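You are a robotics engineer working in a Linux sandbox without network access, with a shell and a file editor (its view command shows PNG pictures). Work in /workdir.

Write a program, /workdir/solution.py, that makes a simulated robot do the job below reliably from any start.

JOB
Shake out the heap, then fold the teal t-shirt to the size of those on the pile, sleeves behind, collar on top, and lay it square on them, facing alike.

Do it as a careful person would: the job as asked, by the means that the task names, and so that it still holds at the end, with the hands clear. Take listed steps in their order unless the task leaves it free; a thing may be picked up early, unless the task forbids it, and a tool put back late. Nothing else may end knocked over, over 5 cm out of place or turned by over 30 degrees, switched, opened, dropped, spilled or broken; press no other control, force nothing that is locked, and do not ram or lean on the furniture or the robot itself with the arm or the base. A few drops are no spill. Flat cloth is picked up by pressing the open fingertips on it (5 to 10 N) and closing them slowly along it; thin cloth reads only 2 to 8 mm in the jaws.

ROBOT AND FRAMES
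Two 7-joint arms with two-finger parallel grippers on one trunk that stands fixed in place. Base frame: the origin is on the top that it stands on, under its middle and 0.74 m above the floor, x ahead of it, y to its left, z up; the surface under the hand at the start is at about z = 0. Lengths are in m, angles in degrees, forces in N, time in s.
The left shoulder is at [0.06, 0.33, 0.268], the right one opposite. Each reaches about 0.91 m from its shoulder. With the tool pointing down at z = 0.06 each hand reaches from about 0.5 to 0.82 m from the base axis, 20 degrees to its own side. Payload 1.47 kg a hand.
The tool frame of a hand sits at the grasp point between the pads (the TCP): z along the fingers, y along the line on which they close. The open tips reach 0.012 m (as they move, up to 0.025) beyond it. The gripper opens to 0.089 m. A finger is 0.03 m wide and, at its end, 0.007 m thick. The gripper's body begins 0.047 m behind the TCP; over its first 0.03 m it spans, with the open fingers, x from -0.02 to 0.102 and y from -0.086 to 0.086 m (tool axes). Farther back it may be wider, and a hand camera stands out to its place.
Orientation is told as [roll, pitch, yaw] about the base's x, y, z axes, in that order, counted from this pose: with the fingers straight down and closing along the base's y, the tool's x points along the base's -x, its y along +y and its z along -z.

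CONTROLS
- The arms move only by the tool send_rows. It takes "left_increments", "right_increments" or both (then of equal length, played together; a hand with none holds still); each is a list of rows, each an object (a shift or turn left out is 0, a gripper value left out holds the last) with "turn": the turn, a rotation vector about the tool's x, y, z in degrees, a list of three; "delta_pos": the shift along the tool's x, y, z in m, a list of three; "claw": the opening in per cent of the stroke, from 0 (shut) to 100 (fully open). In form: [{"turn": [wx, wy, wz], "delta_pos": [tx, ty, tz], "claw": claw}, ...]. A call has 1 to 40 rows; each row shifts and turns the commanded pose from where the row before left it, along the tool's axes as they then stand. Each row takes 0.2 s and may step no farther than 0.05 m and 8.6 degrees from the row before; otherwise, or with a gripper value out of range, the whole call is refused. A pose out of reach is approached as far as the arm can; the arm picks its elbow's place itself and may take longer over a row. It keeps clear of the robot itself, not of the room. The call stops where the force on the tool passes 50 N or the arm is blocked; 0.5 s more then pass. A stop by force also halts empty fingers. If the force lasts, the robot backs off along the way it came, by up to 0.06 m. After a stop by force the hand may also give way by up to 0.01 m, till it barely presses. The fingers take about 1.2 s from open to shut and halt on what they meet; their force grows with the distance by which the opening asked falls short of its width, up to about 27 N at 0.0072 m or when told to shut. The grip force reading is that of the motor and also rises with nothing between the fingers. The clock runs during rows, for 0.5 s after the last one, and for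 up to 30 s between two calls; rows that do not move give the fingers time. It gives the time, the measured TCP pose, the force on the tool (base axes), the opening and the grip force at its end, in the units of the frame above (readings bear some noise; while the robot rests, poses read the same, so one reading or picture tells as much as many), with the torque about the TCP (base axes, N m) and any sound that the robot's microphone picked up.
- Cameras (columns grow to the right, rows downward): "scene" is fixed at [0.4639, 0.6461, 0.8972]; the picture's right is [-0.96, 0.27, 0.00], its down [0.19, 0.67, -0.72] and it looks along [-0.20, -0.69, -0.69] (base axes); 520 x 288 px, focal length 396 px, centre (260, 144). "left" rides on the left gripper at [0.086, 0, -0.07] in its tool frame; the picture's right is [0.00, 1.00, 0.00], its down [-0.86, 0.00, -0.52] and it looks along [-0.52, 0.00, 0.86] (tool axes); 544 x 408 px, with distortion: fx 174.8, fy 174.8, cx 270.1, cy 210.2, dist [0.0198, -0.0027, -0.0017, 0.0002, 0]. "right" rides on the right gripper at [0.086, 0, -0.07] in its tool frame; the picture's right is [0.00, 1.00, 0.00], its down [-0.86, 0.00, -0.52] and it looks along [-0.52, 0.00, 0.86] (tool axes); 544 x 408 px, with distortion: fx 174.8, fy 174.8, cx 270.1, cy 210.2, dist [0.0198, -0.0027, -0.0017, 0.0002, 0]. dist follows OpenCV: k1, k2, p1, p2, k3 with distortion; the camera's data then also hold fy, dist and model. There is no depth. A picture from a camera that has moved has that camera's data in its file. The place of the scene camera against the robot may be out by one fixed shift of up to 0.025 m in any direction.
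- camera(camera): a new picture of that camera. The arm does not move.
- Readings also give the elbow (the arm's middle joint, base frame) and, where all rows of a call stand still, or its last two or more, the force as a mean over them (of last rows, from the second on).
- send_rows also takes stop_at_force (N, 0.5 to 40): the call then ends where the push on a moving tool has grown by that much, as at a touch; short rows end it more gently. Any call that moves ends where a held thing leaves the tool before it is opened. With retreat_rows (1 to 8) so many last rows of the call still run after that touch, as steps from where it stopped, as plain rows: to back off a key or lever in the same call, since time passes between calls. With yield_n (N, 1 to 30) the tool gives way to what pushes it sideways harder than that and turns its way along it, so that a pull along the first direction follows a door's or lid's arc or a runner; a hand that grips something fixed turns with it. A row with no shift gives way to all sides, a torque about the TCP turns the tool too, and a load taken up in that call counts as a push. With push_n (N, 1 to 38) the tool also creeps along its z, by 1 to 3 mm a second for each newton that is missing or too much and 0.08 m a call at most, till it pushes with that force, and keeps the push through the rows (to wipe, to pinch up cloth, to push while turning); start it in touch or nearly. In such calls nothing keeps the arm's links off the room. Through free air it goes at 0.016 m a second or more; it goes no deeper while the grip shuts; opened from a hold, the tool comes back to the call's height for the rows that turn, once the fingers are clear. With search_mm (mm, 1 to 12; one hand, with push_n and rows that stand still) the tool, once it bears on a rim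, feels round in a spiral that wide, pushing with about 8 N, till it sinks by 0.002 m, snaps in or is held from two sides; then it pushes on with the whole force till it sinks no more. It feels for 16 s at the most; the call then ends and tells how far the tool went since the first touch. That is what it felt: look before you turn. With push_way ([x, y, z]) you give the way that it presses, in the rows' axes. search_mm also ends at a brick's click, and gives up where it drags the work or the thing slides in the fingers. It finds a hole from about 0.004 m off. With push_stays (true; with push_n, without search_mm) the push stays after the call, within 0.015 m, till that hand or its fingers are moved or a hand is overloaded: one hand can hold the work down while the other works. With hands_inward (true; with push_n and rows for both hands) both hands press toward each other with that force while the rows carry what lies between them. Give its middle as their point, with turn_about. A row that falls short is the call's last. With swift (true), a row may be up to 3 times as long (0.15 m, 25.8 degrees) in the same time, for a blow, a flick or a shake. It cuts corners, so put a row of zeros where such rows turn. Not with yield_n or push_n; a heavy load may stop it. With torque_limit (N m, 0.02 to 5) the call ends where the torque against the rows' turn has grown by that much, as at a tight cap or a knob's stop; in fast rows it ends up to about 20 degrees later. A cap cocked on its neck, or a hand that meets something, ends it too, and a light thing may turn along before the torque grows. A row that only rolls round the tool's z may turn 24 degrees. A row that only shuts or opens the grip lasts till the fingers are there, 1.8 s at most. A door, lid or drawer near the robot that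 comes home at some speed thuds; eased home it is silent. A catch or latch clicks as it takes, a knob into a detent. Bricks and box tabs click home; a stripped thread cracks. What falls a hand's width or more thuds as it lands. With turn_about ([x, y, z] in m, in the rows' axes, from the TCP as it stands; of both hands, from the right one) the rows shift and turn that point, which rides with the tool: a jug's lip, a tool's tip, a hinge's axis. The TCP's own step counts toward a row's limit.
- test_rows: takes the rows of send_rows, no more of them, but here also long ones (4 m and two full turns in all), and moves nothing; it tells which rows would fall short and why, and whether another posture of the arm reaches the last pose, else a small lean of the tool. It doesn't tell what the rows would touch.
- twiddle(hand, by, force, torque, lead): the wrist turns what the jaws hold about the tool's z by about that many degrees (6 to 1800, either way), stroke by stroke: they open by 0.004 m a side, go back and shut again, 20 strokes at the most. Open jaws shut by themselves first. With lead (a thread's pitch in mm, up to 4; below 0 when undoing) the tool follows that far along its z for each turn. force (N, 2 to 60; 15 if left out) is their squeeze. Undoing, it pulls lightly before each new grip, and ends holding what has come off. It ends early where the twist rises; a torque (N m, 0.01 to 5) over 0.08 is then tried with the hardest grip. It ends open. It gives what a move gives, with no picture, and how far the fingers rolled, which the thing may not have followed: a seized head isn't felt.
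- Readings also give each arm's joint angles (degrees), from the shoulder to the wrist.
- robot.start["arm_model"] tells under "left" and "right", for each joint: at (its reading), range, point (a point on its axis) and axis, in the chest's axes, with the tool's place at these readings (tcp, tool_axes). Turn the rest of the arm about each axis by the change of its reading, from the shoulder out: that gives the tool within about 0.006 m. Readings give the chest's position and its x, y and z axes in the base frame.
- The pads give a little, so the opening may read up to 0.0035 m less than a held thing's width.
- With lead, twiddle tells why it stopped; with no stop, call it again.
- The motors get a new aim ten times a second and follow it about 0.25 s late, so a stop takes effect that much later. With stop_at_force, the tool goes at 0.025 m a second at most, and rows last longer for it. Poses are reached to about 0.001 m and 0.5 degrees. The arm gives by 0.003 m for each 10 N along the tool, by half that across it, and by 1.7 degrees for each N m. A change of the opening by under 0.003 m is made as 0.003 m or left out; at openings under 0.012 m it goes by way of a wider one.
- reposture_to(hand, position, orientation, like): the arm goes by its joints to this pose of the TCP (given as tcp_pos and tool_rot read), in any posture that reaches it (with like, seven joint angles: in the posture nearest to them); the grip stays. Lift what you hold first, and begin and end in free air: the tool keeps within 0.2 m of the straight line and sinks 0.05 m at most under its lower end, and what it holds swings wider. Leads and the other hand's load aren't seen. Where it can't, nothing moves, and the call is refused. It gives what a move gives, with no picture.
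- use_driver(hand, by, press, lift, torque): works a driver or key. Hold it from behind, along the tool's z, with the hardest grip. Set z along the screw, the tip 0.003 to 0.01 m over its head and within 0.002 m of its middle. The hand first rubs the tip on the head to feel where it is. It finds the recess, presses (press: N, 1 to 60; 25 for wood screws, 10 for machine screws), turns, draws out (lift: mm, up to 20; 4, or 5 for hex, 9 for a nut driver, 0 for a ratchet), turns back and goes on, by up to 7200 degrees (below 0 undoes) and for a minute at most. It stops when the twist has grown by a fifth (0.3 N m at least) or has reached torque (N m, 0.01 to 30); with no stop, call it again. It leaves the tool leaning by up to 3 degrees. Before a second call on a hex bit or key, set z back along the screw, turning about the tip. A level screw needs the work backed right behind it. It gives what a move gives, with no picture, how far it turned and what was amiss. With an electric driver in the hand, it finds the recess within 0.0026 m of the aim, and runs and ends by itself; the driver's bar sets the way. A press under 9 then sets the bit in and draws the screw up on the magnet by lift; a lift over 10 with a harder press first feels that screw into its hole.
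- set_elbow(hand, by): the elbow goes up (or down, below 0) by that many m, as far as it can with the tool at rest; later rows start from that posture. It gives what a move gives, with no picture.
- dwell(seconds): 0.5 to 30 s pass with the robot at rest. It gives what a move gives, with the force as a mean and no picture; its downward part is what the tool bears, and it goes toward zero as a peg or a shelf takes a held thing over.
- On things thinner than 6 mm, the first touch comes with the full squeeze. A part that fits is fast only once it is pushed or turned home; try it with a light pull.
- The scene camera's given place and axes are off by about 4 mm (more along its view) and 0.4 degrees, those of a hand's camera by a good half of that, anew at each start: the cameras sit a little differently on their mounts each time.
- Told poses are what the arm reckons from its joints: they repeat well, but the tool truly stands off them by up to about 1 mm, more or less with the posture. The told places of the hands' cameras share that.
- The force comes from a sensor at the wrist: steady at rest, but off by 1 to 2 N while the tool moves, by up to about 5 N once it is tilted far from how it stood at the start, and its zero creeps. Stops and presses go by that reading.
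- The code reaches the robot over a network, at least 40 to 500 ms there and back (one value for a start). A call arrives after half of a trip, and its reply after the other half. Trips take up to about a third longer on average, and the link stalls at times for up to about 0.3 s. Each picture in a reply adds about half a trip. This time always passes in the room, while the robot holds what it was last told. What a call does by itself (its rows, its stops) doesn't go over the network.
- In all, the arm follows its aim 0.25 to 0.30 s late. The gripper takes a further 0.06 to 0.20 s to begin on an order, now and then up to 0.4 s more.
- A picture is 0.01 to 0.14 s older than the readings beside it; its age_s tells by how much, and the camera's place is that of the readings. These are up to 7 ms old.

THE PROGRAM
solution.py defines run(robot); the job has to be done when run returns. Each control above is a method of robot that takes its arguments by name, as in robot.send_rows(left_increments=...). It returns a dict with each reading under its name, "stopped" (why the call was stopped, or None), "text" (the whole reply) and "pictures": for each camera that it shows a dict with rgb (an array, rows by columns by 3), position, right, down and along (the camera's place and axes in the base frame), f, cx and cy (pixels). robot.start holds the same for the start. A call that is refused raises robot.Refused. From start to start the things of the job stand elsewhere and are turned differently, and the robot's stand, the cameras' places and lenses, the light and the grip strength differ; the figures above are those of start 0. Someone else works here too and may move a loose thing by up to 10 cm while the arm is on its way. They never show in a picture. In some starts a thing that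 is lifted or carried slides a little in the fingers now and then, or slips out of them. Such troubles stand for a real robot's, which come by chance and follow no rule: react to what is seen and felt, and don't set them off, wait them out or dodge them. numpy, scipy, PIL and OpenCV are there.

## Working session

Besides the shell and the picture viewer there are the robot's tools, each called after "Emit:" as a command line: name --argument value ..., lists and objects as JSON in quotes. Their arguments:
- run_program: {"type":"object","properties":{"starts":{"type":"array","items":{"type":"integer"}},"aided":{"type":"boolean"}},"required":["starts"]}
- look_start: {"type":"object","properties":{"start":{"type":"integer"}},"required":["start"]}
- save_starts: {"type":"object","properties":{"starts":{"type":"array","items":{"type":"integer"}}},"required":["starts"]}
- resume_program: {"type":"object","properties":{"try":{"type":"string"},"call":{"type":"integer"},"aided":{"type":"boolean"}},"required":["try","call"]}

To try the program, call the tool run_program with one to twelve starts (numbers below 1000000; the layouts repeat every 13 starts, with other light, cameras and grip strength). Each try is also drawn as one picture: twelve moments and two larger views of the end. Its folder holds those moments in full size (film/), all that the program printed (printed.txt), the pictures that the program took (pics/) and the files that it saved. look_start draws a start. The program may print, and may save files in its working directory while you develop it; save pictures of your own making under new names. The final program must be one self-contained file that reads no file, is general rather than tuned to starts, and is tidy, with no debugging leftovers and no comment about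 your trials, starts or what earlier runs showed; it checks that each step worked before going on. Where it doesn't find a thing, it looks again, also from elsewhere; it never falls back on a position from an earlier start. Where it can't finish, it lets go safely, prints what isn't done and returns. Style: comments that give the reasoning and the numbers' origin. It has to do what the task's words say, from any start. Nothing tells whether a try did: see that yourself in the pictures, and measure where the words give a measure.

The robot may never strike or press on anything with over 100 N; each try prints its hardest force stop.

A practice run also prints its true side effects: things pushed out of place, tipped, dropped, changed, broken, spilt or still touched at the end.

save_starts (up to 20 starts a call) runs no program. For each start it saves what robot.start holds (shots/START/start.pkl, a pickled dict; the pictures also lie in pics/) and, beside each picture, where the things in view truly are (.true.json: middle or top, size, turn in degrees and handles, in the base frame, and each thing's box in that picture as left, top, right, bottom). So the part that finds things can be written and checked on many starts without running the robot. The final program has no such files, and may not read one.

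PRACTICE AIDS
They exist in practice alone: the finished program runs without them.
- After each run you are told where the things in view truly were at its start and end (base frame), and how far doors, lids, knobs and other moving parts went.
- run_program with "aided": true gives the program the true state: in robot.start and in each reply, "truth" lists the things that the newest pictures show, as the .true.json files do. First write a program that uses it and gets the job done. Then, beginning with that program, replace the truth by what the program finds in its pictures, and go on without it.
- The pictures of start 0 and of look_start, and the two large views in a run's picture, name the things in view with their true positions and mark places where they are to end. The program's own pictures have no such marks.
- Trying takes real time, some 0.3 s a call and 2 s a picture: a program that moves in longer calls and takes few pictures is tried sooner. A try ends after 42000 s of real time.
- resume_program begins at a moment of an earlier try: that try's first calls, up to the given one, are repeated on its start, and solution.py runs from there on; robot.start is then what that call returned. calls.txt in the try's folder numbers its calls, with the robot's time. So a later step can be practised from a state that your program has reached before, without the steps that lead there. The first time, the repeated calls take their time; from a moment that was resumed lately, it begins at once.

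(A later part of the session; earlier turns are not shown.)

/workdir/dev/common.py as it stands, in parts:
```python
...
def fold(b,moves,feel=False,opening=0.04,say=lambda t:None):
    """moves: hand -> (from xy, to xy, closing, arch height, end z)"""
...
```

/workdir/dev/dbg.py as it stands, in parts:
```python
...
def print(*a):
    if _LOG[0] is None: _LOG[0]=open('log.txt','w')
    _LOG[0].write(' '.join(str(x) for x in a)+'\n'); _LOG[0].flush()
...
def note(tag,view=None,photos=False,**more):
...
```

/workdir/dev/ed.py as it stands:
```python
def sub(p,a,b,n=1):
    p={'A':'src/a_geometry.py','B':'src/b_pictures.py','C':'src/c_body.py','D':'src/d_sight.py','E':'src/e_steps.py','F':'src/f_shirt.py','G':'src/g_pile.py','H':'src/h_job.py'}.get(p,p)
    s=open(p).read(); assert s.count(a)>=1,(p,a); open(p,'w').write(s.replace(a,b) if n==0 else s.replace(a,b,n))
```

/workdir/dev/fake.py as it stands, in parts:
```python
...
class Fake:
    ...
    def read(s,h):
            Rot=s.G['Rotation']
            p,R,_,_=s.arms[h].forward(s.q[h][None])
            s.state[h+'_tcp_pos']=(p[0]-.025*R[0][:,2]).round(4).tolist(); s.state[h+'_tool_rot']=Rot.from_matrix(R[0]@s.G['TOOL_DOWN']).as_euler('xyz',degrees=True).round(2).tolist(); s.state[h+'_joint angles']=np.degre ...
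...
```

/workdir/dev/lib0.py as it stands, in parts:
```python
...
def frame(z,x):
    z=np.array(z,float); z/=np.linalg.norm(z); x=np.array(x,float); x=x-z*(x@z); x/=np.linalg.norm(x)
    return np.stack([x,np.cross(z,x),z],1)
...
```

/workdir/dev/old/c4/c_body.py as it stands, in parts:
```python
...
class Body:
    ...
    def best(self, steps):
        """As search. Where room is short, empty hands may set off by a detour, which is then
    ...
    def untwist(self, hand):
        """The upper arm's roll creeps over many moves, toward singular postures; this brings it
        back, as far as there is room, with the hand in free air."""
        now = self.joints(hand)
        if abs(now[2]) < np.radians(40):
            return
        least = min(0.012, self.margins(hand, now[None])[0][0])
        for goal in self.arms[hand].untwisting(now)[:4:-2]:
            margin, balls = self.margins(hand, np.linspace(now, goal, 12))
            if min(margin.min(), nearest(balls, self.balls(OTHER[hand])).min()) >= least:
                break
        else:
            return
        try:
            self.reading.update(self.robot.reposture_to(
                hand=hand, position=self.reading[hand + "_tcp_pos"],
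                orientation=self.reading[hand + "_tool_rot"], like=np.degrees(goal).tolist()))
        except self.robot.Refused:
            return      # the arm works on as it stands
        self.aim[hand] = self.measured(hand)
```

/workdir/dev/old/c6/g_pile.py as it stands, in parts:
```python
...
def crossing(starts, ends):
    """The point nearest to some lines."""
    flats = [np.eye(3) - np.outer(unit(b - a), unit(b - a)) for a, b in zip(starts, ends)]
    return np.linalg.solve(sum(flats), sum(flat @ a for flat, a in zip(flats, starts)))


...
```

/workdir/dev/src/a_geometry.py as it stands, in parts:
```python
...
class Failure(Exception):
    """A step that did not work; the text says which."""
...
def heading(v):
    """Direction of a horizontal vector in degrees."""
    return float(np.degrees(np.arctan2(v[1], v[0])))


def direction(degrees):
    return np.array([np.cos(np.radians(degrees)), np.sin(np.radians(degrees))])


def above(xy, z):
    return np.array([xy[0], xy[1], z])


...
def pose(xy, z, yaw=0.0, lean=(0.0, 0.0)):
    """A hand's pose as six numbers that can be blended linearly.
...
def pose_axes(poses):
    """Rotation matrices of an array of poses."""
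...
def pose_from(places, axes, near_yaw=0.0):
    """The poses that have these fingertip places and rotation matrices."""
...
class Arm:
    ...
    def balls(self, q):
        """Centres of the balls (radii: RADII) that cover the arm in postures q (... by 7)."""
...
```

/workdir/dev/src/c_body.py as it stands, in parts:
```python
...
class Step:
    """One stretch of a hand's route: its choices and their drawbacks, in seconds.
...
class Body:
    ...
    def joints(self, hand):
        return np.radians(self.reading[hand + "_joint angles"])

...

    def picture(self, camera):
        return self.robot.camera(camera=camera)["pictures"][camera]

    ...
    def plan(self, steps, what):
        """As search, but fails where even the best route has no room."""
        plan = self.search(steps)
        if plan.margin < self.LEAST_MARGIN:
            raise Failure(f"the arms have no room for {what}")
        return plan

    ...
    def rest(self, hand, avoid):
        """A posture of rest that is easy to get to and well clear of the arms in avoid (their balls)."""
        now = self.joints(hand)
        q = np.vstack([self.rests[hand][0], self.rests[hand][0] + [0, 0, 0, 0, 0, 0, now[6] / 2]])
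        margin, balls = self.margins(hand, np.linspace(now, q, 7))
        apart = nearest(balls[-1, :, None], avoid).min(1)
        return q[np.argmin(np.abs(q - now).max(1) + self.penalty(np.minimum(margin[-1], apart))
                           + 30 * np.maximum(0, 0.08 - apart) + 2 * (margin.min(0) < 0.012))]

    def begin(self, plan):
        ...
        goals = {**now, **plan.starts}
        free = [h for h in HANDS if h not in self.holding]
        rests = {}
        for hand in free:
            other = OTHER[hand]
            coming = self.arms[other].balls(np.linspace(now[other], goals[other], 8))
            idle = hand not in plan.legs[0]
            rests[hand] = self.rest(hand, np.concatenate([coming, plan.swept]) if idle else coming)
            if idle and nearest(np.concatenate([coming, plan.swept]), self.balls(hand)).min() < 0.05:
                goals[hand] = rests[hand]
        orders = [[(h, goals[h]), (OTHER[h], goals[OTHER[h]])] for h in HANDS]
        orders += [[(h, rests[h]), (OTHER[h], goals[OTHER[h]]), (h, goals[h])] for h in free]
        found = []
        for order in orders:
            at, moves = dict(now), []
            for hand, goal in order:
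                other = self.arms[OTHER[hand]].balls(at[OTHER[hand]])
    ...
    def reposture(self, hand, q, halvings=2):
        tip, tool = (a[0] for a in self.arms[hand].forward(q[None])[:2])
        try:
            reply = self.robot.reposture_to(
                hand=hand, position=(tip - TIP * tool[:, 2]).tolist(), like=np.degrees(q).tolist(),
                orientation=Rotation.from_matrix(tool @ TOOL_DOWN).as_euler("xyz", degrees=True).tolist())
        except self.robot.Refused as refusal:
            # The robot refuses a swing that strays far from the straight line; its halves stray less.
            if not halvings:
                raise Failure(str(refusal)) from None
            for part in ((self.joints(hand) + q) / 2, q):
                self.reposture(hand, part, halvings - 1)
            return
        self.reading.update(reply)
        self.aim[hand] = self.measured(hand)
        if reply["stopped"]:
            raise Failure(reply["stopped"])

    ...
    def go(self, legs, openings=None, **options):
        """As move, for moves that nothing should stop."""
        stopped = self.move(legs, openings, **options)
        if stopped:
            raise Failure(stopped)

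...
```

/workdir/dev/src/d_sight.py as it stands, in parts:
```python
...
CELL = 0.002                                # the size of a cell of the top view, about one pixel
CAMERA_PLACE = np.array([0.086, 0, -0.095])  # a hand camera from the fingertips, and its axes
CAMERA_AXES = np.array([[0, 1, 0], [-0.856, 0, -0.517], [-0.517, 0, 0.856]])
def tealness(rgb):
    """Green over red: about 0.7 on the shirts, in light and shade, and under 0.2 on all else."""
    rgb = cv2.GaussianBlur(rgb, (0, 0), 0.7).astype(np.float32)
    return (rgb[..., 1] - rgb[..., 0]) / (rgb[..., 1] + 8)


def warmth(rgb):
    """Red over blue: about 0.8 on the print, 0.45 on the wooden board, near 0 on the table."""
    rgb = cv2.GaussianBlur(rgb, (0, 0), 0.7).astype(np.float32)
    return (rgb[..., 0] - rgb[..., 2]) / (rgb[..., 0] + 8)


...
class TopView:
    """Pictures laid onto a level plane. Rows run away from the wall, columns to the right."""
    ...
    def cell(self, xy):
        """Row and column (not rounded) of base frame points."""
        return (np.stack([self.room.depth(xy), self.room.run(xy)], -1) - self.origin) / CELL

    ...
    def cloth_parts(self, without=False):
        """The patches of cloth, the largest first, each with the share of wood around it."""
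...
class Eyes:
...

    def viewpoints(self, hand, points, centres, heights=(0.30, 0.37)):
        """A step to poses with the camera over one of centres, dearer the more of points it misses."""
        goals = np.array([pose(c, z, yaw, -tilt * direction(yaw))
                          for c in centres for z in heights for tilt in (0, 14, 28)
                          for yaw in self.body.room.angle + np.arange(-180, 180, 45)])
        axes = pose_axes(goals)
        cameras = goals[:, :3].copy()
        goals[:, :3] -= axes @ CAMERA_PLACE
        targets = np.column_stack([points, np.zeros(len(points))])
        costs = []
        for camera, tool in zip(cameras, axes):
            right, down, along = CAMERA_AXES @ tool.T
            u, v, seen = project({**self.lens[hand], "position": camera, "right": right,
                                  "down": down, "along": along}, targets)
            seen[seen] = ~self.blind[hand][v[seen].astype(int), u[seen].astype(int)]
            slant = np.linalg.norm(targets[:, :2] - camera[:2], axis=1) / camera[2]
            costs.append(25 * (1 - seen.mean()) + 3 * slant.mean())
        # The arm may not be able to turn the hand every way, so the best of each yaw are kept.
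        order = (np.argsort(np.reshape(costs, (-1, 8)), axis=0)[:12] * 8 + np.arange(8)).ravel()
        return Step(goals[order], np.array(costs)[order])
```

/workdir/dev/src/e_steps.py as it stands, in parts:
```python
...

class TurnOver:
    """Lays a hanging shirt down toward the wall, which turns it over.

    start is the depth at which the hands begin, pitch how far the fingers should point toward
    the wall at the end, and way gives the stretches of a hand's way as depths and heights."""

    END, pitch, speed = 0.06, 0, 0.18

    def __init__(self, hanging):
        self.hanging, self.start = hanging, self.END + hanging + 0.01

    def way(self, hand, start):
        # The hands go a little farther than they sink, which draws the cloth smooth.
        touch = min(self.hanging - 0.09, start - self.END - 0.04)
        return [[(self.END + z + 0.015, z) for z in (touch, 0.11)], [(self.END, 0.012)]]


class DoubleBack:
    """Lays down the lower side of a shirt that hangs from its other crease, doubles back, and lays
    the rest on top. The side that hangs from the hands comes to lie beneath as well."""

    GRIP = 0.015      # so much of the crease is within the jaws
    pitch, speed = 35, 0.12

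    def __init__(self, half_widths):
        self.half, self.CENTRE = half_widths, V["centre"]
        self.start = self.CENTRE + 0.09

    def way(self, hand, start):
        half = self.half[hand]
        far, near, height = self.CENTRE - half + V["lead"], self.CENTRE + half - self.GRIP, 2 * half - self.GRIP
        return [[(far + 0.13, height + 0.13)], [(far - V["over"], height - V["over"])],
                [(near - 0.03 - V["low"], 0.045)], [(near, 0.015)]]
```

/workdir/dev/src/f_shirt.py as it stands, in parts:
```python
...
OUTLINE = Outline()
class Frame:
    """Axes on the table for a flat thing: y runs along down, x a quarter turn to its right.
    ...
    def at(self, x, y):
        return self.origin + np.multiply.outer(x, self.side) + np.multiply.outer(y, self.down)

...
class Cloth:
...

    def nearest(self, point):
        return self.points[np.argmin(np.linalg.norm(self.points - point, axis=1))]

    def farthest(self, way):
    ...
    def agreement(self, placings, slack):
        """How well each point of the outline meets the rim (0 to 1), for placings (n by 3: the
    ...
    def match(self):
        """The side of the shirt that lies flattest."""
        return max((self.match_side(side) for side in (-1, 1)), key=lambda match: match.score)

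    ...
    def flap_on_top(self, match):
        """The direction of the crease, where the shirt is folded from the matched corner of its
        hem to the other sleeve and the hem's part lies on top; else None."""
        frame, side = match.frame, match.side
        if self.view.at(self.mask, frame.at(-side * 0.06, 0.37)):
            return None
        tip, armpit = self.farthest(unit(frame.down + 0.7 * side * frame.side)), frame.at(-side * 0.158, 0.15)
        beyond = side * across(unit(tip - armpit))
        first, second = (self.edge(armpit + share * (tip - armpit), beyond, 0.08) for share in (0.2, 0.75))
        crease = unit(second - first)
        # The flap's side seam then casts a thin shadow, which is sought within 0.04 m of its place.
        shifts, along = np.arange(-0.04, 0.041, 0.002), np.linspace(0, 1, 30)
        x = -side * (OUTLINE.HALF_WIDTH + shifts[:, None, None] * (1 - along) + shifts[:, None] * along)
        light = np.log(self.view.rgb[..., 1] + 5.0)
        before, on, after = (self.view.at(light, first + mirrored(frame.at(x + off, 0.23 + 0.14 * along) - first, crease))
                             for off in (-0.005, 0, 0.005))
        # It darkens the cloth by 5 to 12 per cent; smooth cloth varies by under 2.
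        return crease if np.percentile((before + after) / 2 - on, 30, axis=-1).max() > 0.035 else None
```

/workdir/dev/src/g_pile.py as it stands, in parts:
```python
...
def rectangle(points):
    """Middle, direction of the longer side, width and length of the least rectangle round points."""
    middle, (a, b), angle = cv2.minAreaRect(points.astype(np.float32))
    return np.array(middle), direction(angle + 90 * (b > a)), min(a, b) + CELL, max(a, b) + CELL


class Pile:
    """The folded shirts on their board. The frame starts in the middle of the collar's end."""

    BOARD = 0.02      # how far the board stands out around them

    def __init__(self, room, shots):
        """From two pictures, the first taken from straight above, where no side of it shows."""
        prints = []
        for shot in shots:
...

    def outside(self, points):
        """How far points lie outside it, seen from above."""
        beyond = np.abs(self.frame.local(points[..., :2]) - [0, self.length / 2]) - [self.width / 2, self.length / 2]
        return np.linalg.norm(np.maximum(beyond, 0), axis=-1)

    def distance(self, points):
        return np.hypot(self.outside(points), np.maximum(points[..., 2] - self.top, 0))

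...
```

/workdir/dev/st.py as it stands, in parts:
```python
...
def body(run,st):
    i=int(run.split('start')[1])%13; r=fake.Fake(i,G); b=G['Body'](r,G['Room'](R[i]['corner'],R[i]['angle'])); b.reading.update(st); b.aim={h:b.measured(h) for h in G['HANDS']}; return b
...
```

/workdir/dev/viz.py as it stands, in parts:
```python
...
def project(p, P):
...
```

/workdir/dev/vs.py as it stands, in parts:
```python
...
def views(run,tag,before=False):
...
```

```bash
cd /workdir/dev; mkdir -p old/c7; cp src/*.py old/c7/; python3 - <<'E'
from ed import sub
import re
# ---- body
sub('C','''        except self.robot.Refused as refusal:
            # The robot refuses a swing that strays far from the straight line; its halves stray less.
            if not halvings:
                raise Failure(str(refusal)) from None
            for part in ((self.joints(hand) + q) / 2, q):
                self.reposture(hand, part, halvings - 1)
            return
''','''        except self.robot.Refused:
            # The robot refuses a swing that strays far from the straight line. Its halves stray
            # less, and a quarter is short enough to be done in rows.
            if halvings:
                for part in ((self.joints(hand) + q) / 2, q):
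                    self.reposture(hand, part, halvings - 1)
            else:
                self.taken_at[hand] = np.zeros(6)
                self.go(self.plan({hand: [Step([[pose_from(tip, tool, self.aim[hand][3])]])]}, "a move").legs)
            return
''')
sub('C','30 * np.maximum(0, 0.08 - apart)','30 * np.maximum(0, 0.1 - apart)')
sub('C','self.balls(hand)).min() < 0.05:','self.balls(hand)).min() < 0.06:')
sub('C','''    def picture(self''','''    def clock(self):
        return self.reading["clock"]

    def picture(self''')
# ---- eyes
s=open('src/d_sight.py').read(); i=s.index('    def viewpoints')
open('src/d_sight.py','w').write(s[:i]+'''    def drawbacks(self, hand, poses, points):
        """For each pose, a cost for missing points on the table and for seeing them aslant."""
        targets, costs = np.column_stack([points, np.zeros(len(points))]), []
        for place, tool in zip(poses[:, :3], pose_axes(poses)):
            camera = place + tool @ CAMERA_PLACE
            right, down, along = CAMERA_AXES @ tool.T
            u, v, seen = project({**self.lens[hand], "position": camera, "right": right,
                                  "down": down, "along": along}, targets)
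            seen[seen] = ~self.blind[hand][v[seen].astype(int), u[seen].astype(int)]
            slant = np.linalg.norm(targets[:, :2] - camera[:2], axis=1) / camera[2]
            costs.append(25 * (1 - seen.mean()) + 3 * slant.mean())
        return np.array(costs)

    def viewpoints(self, hand, points, centres):
        """A step to poses from which points are seen, with the camera over one of centres."""
        goals = np.array([pose(c, z, yaw, -tilt * direction(yaw))
                          for c in centres for z in (0.30, 0.37) for tilt in (0, 14, 28)
                          for yaw in self.body.room.angle + np.arange(-180, 180, 45)])
        goals[:, :3] -= pose_axes(goals) @ CAMERA_PLACE
        costs = self.drawbacks(hand, goals, points)
        # The arm may not be able to turn the hand every way, so the best of each yaw are kept.
        order = (np.argsort(costs.reshape(-1, 8), axis=0)[:12] * 8 + np.arange(8)).ravel()
        return Step(goals[order], costs[order])

    def sidestep(self, hand, points):
        """A step of 0.1 m to a second view of points. The hand does not turn, so that the camera's
        error on its mount is the same in both views and drops out of a height."""
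        goals = self.body.aim[hand] + np.array([pose(0.1 * direction(d), 0) for d in range(0, 360, 30)])
        return Step(goals[:, None, :3], self.drawbacks(hand, goals, points))
''')
# ---- steps
s=open('src/e_steps.py').read(); i=s.index('class TurnOver'); s=s[:i]
s=re.sub(r'def arc\(.*?return points\n\n\n','',s,flags=re.S)
open('src/e_steps.py','w').write(s+'''class TurnOver:
    """Lays a shirt that hangs from both hands down toward the wall, which turns it over.

    hanging is its length below the hands, start the depth at which they should begin, pitch how
    far the fingers should point toward the wall at the end. way gives the stretches of a hand's
    way, as depths and heights."""

    END, pitch, speed = 0.06, 0, 0.18

    def __init__(self, hanging):
        self.hanging, self.start = hanging, self.END + hanging

    def way(self, hand, start):
        # The hands set off faster than they sink, so that the lowest tip trails and is not
        # tucked under. Cloth for which there is no room stays slack at the wall.
        return [[(start - 0.07, self.hanging - 0.05), (max(start - self.hanging + 0.1, self.END + 0.02), 0.11)],
                [(self.END, 0.012)]]


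class DoubleBack:
    """Lays down the lower side of a shirt that hangs from its other crease, doubles back, and lays
    the rest on top. The side that hangs from the hands comes to lie beneath as well.

    What still hangs where the hands turn back becomes the top; heights gives that for each hand."""

    FAR, pitch, speed = 0.11, 35, 0.12      # FAR is the depth of the second crease

    def __init__(self, hanging, heights):
        self.hanging, self.heights = hanging, heights
        self.start = self.FAR + hanging - max(heights.values())

    def way(self, hand, start):
        height = self.heights[hand]
        far = self.FAR + (max(self.heights.values()) - height) / 2
        near = far + height + 0.005
        return [[(start - 0.065, self.hanging - 0.05)], [(far, height)], [(near - 0.065, 0.045)], [(near, 0.015)]]
''')
# ---- shirt
sub('F','''    def nearest(self, point):
        return self.points[np.argmin(np.linalg.norm(self.points - point, axis=1))]
''','''    def nearest(self, point, inset=0.0):
        """The nearest place that lies at least inset within the rim."""
        lacking = np.maximum(0, inset + self.distance[self.mask])
        return self.points[np.argmin(np.linalg.norm(self.points - point, axis=1) + 10 * lacking)]
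''')
sub('F','if self.view.at(self.mask, frame.at(-side * 0.06, 0.37)):','if match.parts["side"] < 0.2 or self.view.at(self.mask, frame.at(-side * 0.06, 0.37)):')
open('src/f_shirt.py','a').write('''

class Strip:
    """The shirt with both its sides folded under; down tells roughly where its hem lies."""

    def __init__(self, cloth, down):
        self.frame = Frame(cloth.centre, down)
        for _ in range(2):
            x, y = self.frame.local(cloth.points).T
            self.length = np.ptp(y) + CELL
            # The rounded ends are left out.
            rows = y.min() + self.length * np.linspace(0.12, 0.92, 30)
            edges = np.array([np.percentile(x[np.abs(y - row) < 0.005], (0, 100)) for row in rows])
            slope, offset = np.polyfit(rows, edges.mean(1), 1)
            self.frame = Frame(self.frame.at(offset + slope * y.min(), y.min()), self.frame.down + slope * self.frame.side)
        reach = (edges - (offset + slope * rows)[:, None]) * [-1, 1] + CELL / 2
        # The upper half will be the top, and the lower one may be narrower.
        self.width = 2 * np.median(reach[:15].mean(1))
        self.uneven = max(reach.max() - self.width / 2, self.width / 2 - reach[:15].min())
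        placings = np.array([[*self.frame.at(x, y), heading(self.frame.down) + turn] for turn in range(-20, 21, 5)
                             for x in np.arange(-0.04, 0.041, CELL) for y in np.arange(-0.006, 0.021, 0.003)])
        meets = cloth.agreement(placings, 0.007)[:, OUTLINE.names == "collar"].mean(1)
        self.collar_fit, self.collar_aside = meets.max(), self.frame.local(placings[meets.argmax(), :2])[0]
        self.print = None if cloth.print is None else self.frame.local(cloth.print)
''')
# ---- pile
s=open('src/g_pile.py').read(); i=s.index('class Pile'); j=s.index('    def outside')
open('src/g_pile.py','w').write(s[:i]+'''def print_place(room, shots, near):
    """Where the print is that two pictures show within 0.13 m of near, and how high."""
    spots = []
    for shot in shots:
        view = TopView(room, [shot], 0.06)
        within = ndimage.binary_fill_holes(view.teal > 0.33) & (np.linalg.norm(view.xy - near, axis=2) < 0.13)
        spot = within & ndimage.binary_erosion(view.warm > 0.55)
        if spot.sum() * CELL ** 2 < 3e-4:
            raise Failure("the print of the top shirt on the pile was not seen")
        spots.append(above(view.xy[spot].mean(0), 0.06))
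    return crossing([picture["position"] for picture, _ in shots], spots)


class Pile:
    """The folded shirts on their board. The frame starts in the middle of the collar's end."""

    def __init__(self, room, shots):
        """From two pictures, the first taken from straight above, where no side of it shows."""
        view, mask = self.patch(room, shots[0], 0.04)
        self.print = print_place(room, shots, view.xy[mask].mean(0))
        self.top = self.print[2]
        # The top shirt is widest about half its thickness below its top.
        view, mask = self.patch(room, shots[0], self.top - 0.012)
        self.middle, along, self.width, self.length = rectangle(view.xy[mask])
        whole = view.seen[ndimage.binary_dilation(mask, iterations=2) & ~mask].mean() > 0.93
        if not (whole and 0.015 < self.top < 0.15 and mask.sum() * CELL ** 2 > 0.85 * self.width * self.length):
            note("bad pile", view=view, whole=whole, top=self.top, w=self.width, l=self.length, a=mask.sum() * CELL ** 2)
            raise Failure("the pile was not seen whole")
        # The print lies on the chest, beyond the middle as seen from the collar.
        down = along * np.sign((self.print[:2] - self.middle) @ along)
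        self.frame = Frame(self.middle - down * self.length / 2, down)

    @staticmethod
    def patch(room, shot, height):
        view = TopView(room, [shot], height)
        on_wood = [mask for mask, wood in view.cloth_parts() if wood > 0.2]
        if not on_wood:
            raise Failure("the pile was not found")
        return view, on_wood[0]

'''+s[j:]+'''

class Packet:
    """The folded shirt as it lies on the pile, from two pictures as for the pile itself.

    It has the pile's colour, so only its print and the cloth that reaches over the pile's edges
    can be told apart. That is enough, as its size was measured before."""

    def __init__(self, room, shots):
        pile = room.pile
        kite = print_place(room, shots, pile.middle)
        self.thickness = kite[2] - pile.top
        self.shift = pile.frame.local(kite[:2]) - [0, OUTLINE.PRINT]
        view = self.view = TopView(room, shots[:1], pile.top + 0.015)
        teal = ndimage.binary_opening(view.teal > 0.4, iterations=2) & (pile.outside(view.xy) < 0.1)
        local = pile.frame.local(view.xy[teal]) - [0, pile.length / 2]
        # Beyond the edges at -x and at the collar, then at +x and at the fold.
        self.overhang = np.array([-local.min(0), local.max(0)]) - [pile.width / 2, pile.length / 2]
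''')
E
cat > t21.py <<'E'
import big,glob,re,numpy as np,sys,vs
G=big.G
for b in sys.argv[1:]:
  for run in sorted(glob.glob('/workdir/runs/%s*'%b)):
    for f in vs.views(run,'lay=DoubleBack'):
        v,D=big.view(f[:-4]+'.pkl',.01); c=G['Cloth'](v,[m for m,w in v.cloth_parts() if w<.2][0]); t=D['truth']
        down=v.room.left*np.sign((c.centre-t['neck'][:2])@v.room.left); s=G['Strip'](c,down); k=-np.sign(s.frame.side@v.room.ahead)
        print(f[14:],'w%.3f l%.3f un%.3f fit%.2f collar%.3f'%(s.width,s.length,s.uneven,s.collar_fit,k*s.collar_aside),'print',(s.print*[k,1]).round(3),'neck',(s.frame.local(np.array(t['neck'][:2]))*[k,1]).round(3),t['top_z'])
E
python3 t21.py 011
```

```text
Traceback (most recent call last):
  File "/workdir/dev/t21.py", line 8, in <module>
    print(f[14:],'w%.3f l%.3f un%.3f fit%.2f collar%.3f'%(s.width,s.length,s.uneven,s.collar_fit,k*s.collar_aside),'print',(s.print*[k,1]).round(3),'neck',(s.frame.local(np.array(t['neck'][:2]))*[k,1]).round(3),t['top_z'])
                                                                                                                            ~~~~~~~^~~~~~
TypeError: can't multiply sequence by non-int of type 'NoneType'
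```

```bash
cd /workdir/dev; sed -i "s/(s.print\*\[k,1\]).round(3)/None if s.print is None else (s.print*[k,1]).round(3)/" t21.py; python3 t21.py 011; grep -A3 measure ../runs/011_start10/log.txt | cut -c1-200 | head -5; python3 - <<'E'
import big,numpy as np
from PIL import Image
v,D=big.view('../runs/011_start10/v15_view.pkl'); m=[m for m,w in v.cloth_parts() if w<.2][0]
Image.fromarray(np.vstack([v.rgb[40:200,100:400],v.rgb[40:200,100:400]*m[40:200,100:400,None]])).resize((600,640)).save('m.png')
E
```

```text
011_start10/v15_view.png w0.130 l0.434 un0.054 fit0.55 collar-0.008 print None neck [-0.049  0.006] 0.033
011_start11/v12_view.png w0.160 l0.438 un0.007 fit0.73 collar-0.002 print [-0.006  0.137] neck [0.001 0.009] 0.031
011_start3/v18_view.png w0.140 l0.429 un0.004 fit0.73 collar-0.006 print [-0.     0.128] neck [-0.014  0.006] 0.037
011_start4/v11_view.png w0.126 l0.438 un0.008 fit0.69 collar0.004 print None neck [-0.015  0.015] 0.034
011_start7/v16_view.png w0.142 l0.435 un0.008 fit0.66 collar0.008 print [-0.011  0.123] neck [-0.028  0.008] 0.028
011_start9/v20_view.png w0.138 l0.421 un0.004 fit0.64 collar-0.000 print [-0.002  0.12 ] neck [-0.028 -0.   ] 0.037
    measure width=0.153 length=0.441 fill=0.786
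    match cloth=A0.053 print0 match=(0.286 0.440 0.000) 22.4 side-1 s0.41 0.50 0.98 0.80 0.00 0.00
    plan what=lifting the shirt margin=0.019 cost=5.883 cpu 26
[135] t=244.0 real=3992 repost | L (0.168 0.448 0.114) F[-0.2, 0.1, 0.3] g39.9
```

View /workdir/dev/m.png

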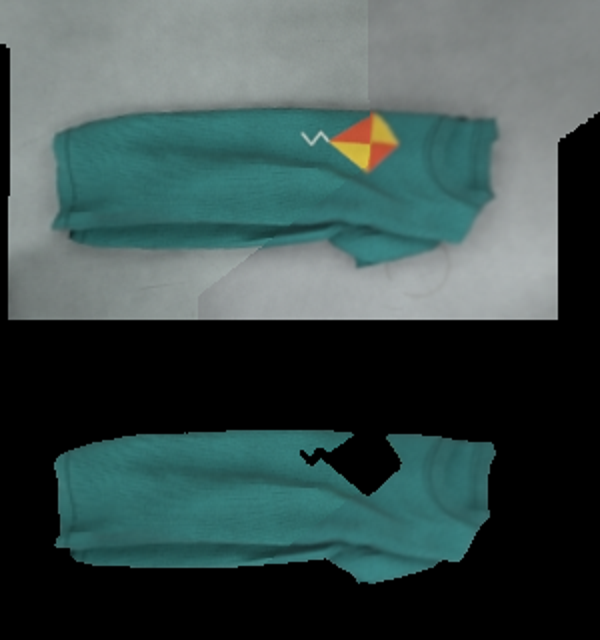

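```bash
cd /workdir/dev; python3 - <<'E'
from ed import sub
sub('D','''            teal = tealness(rgb)
''','''            teal, warm = tealness(rgb), warmth(rgb)
''')
sub('D','warmth(rgb)[use]','warm[use]')
sub('D','''            self.least_teal[seen] = np.minimum(self.least_teal, np.maximum(teal, warmth(rgb) - 0.2))[seen]
''','''            # The print counts as cloth, and so does the blurred line around it.
            printed = ndimage.binary_dilation(ndimage.binary_erosion(warm > 0.62), iterations=4)
            self.least_teal[seen] = np.minimum(self.least_teal, np.maximum(teal, printed))[seen]
''')
E
cat > t22.py <<'E'
import big,glob,numpy as np,cv2,vs,sys
from PIL import Image
from scipy import ndimage
G=big.G; Frame=G['Frame']
def collar(view,frame,W=.064,H=.06,top=.012,off=.005):
    light=np.log(view.rgb[...,1]+5.0).astype(np.float32)
    a=np.radians(np.linspace(-72,72,25)); best=[]
    xs,ys=np.meshgrid(np.arange(-.04,.041,.002),np.arange(-.026,.027,.002)); O=frame.at(xs.ravel(),ys.ravel())
    for turn in (-20,0,20):
      f=Frame([0,0],G['direction'](G['heading'](frame.down)+turn))
      for w,h in ((.056,.062),(.06,.056),(.062,.062),(.066,.052),(.068,.058),(.072,.05)):
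        def s(o):
            rc=view.cell(O[:,None]+f.at((w+o)*np.sin(a),top+(h+o)*np.cos(a))).astype(np.float32); return cv2.remap(light,rc[...,1],rc[...,0],cv2.INTER_LINEAR)
        d=np.clip((s(-off)+s(off))/2-s(0),-.08,.08).mean(1); k=d.argmax(); best.append((d[k],turn,w,h,xs.ravel()[k],ys.ravel()[k],O[k]+f.at(w*np.sin(a),top+h*np.cos(a))))
    return max(best,key=lambda b:b[0])
if __name__=='__main__':
  ims=[]
  F=[(f[:-4]+'.pkl',.018) for run in sorted(glob.glob('/workdir/runs/011*')) for f in vs.views(run,'lay=DoubleBack')]+[(f,.075) for f in sorted(glob.glob('/workdir/runs/011*/*end.pkl'))]
  for f,z in F:
    v,D=big.view(f,z); t=D['truth']; n=np.array(t['neck'][:2])
    if z<.05:
        c=G['Cloth'](v,[m for m,w in v.cloth_parts() if w<.2][0]); fr=G['Strip'](c,v.room.left*np.sign((c.centre-n)@v.room.left)).frame
    else:
        p=[x for x in D['all'] if x['name'].startswith('folded')][0]; d=-G['direction'](p['yaw']+90); fr=Frame(p['centre'][:2]-d*.115,d)
    b=collar(v,fr); neg=collar(v,Frame(fr.at(0,.25),fr.down))[0] if z<.05 else collar(v,Frame(fr.at(0,.23),-fr.down))[0]
    print(f[14:],np.round(b[:6],3),'neck',fr.local(n).round(3),'neg %.3f'%neg)
    im=cv2.resize(np.clip(v.rgb*1.4,0,255).astype(np.uint8),None,fx=2.5,fy=2.5,interpolation=cv2.INTER_CUBIC)
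    for p in b[6][::3]: cv2.circle(im,tuple(((v.cell(p)[::-1]+.5)*2.5).astype(int).tolist()),1,(255,0,0),-1)
    r,c=(v.cell(fr.at(0,.05))*2.5).astype(int); ims.append(np.pad(im,((150,150),(150,150),(0,0)))[r+20:r+280,c+20:c+280])
  Image.fromarray(np.vstack([np.hstack(ims[:5]),np.hstack(ims[5:10])])).save('m.png')
E
python3 t22.py
```

```text
011_start10/v15_view.pkl [ 4.7e-02  2.0e+01  5.6e-02  6.2e-02  3.8e-02 -1.2e-02] neck [0.046 0.002] neg 0.022
011_start11/v12_view.pkl [ 6.4e-02 -2.0e+01  5.6e-02  6.2e-02  4.0e-03  4.0e-03] neck [0.001 0.009] neg 0.024
011_start3/v18_view.pkl [ 7.0e-02  2.0e+01  5.6e-02  6.2e-02  1.4e-02 -6.0e-03] neck [0.015 0.004] neg 0.024
011_start4/v11_view.pkl [ 4.0e-02 -2.0e+01  5.6e-02  6.2e-02  2.0e-03 -8.0e-03] neck [0.018 0.009] neg 0.028
011_start7/v16_view.pkl [ 0.067  0.     0.056  0.062 -0.012 -0.016] neck [-0.027  0.006] neg 0.020
011_start9/v20_view.pkl [ 6.6e-02  2.0e+01  5.6e-02  6.2e-02  2.2e-02 -1.0e-02] neck [ 0.028 -0.   ] neg 0.023
011_start3/v28_end.pkl [ 5.4e-02  2.0e+01  5.6e-02  6.2e-02  6.0e-03 -1.6e-02] neck [-0.039  0.056] neg 0.032
011_start4/v18_end.pkl [ 0.064  0.     0.06   0.056  0.024 -0.012] neck [0.028 0.013] neg 0.024
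011_start7/v23_end.pkl [ 6.4e-02  2.0e+01  5.6e-02  6.2e-02 -8.0e-03 -8.0e-03] neck [-0.021  0.016] neg 0.032
011_start9/v30_end.pkl [ 4.7e-02 -2.0e+01  6.0e-02  5.6e-02 -6.0e-03 -2.4e-02] neck [ 0.032 -0.009] neg 0.028
```

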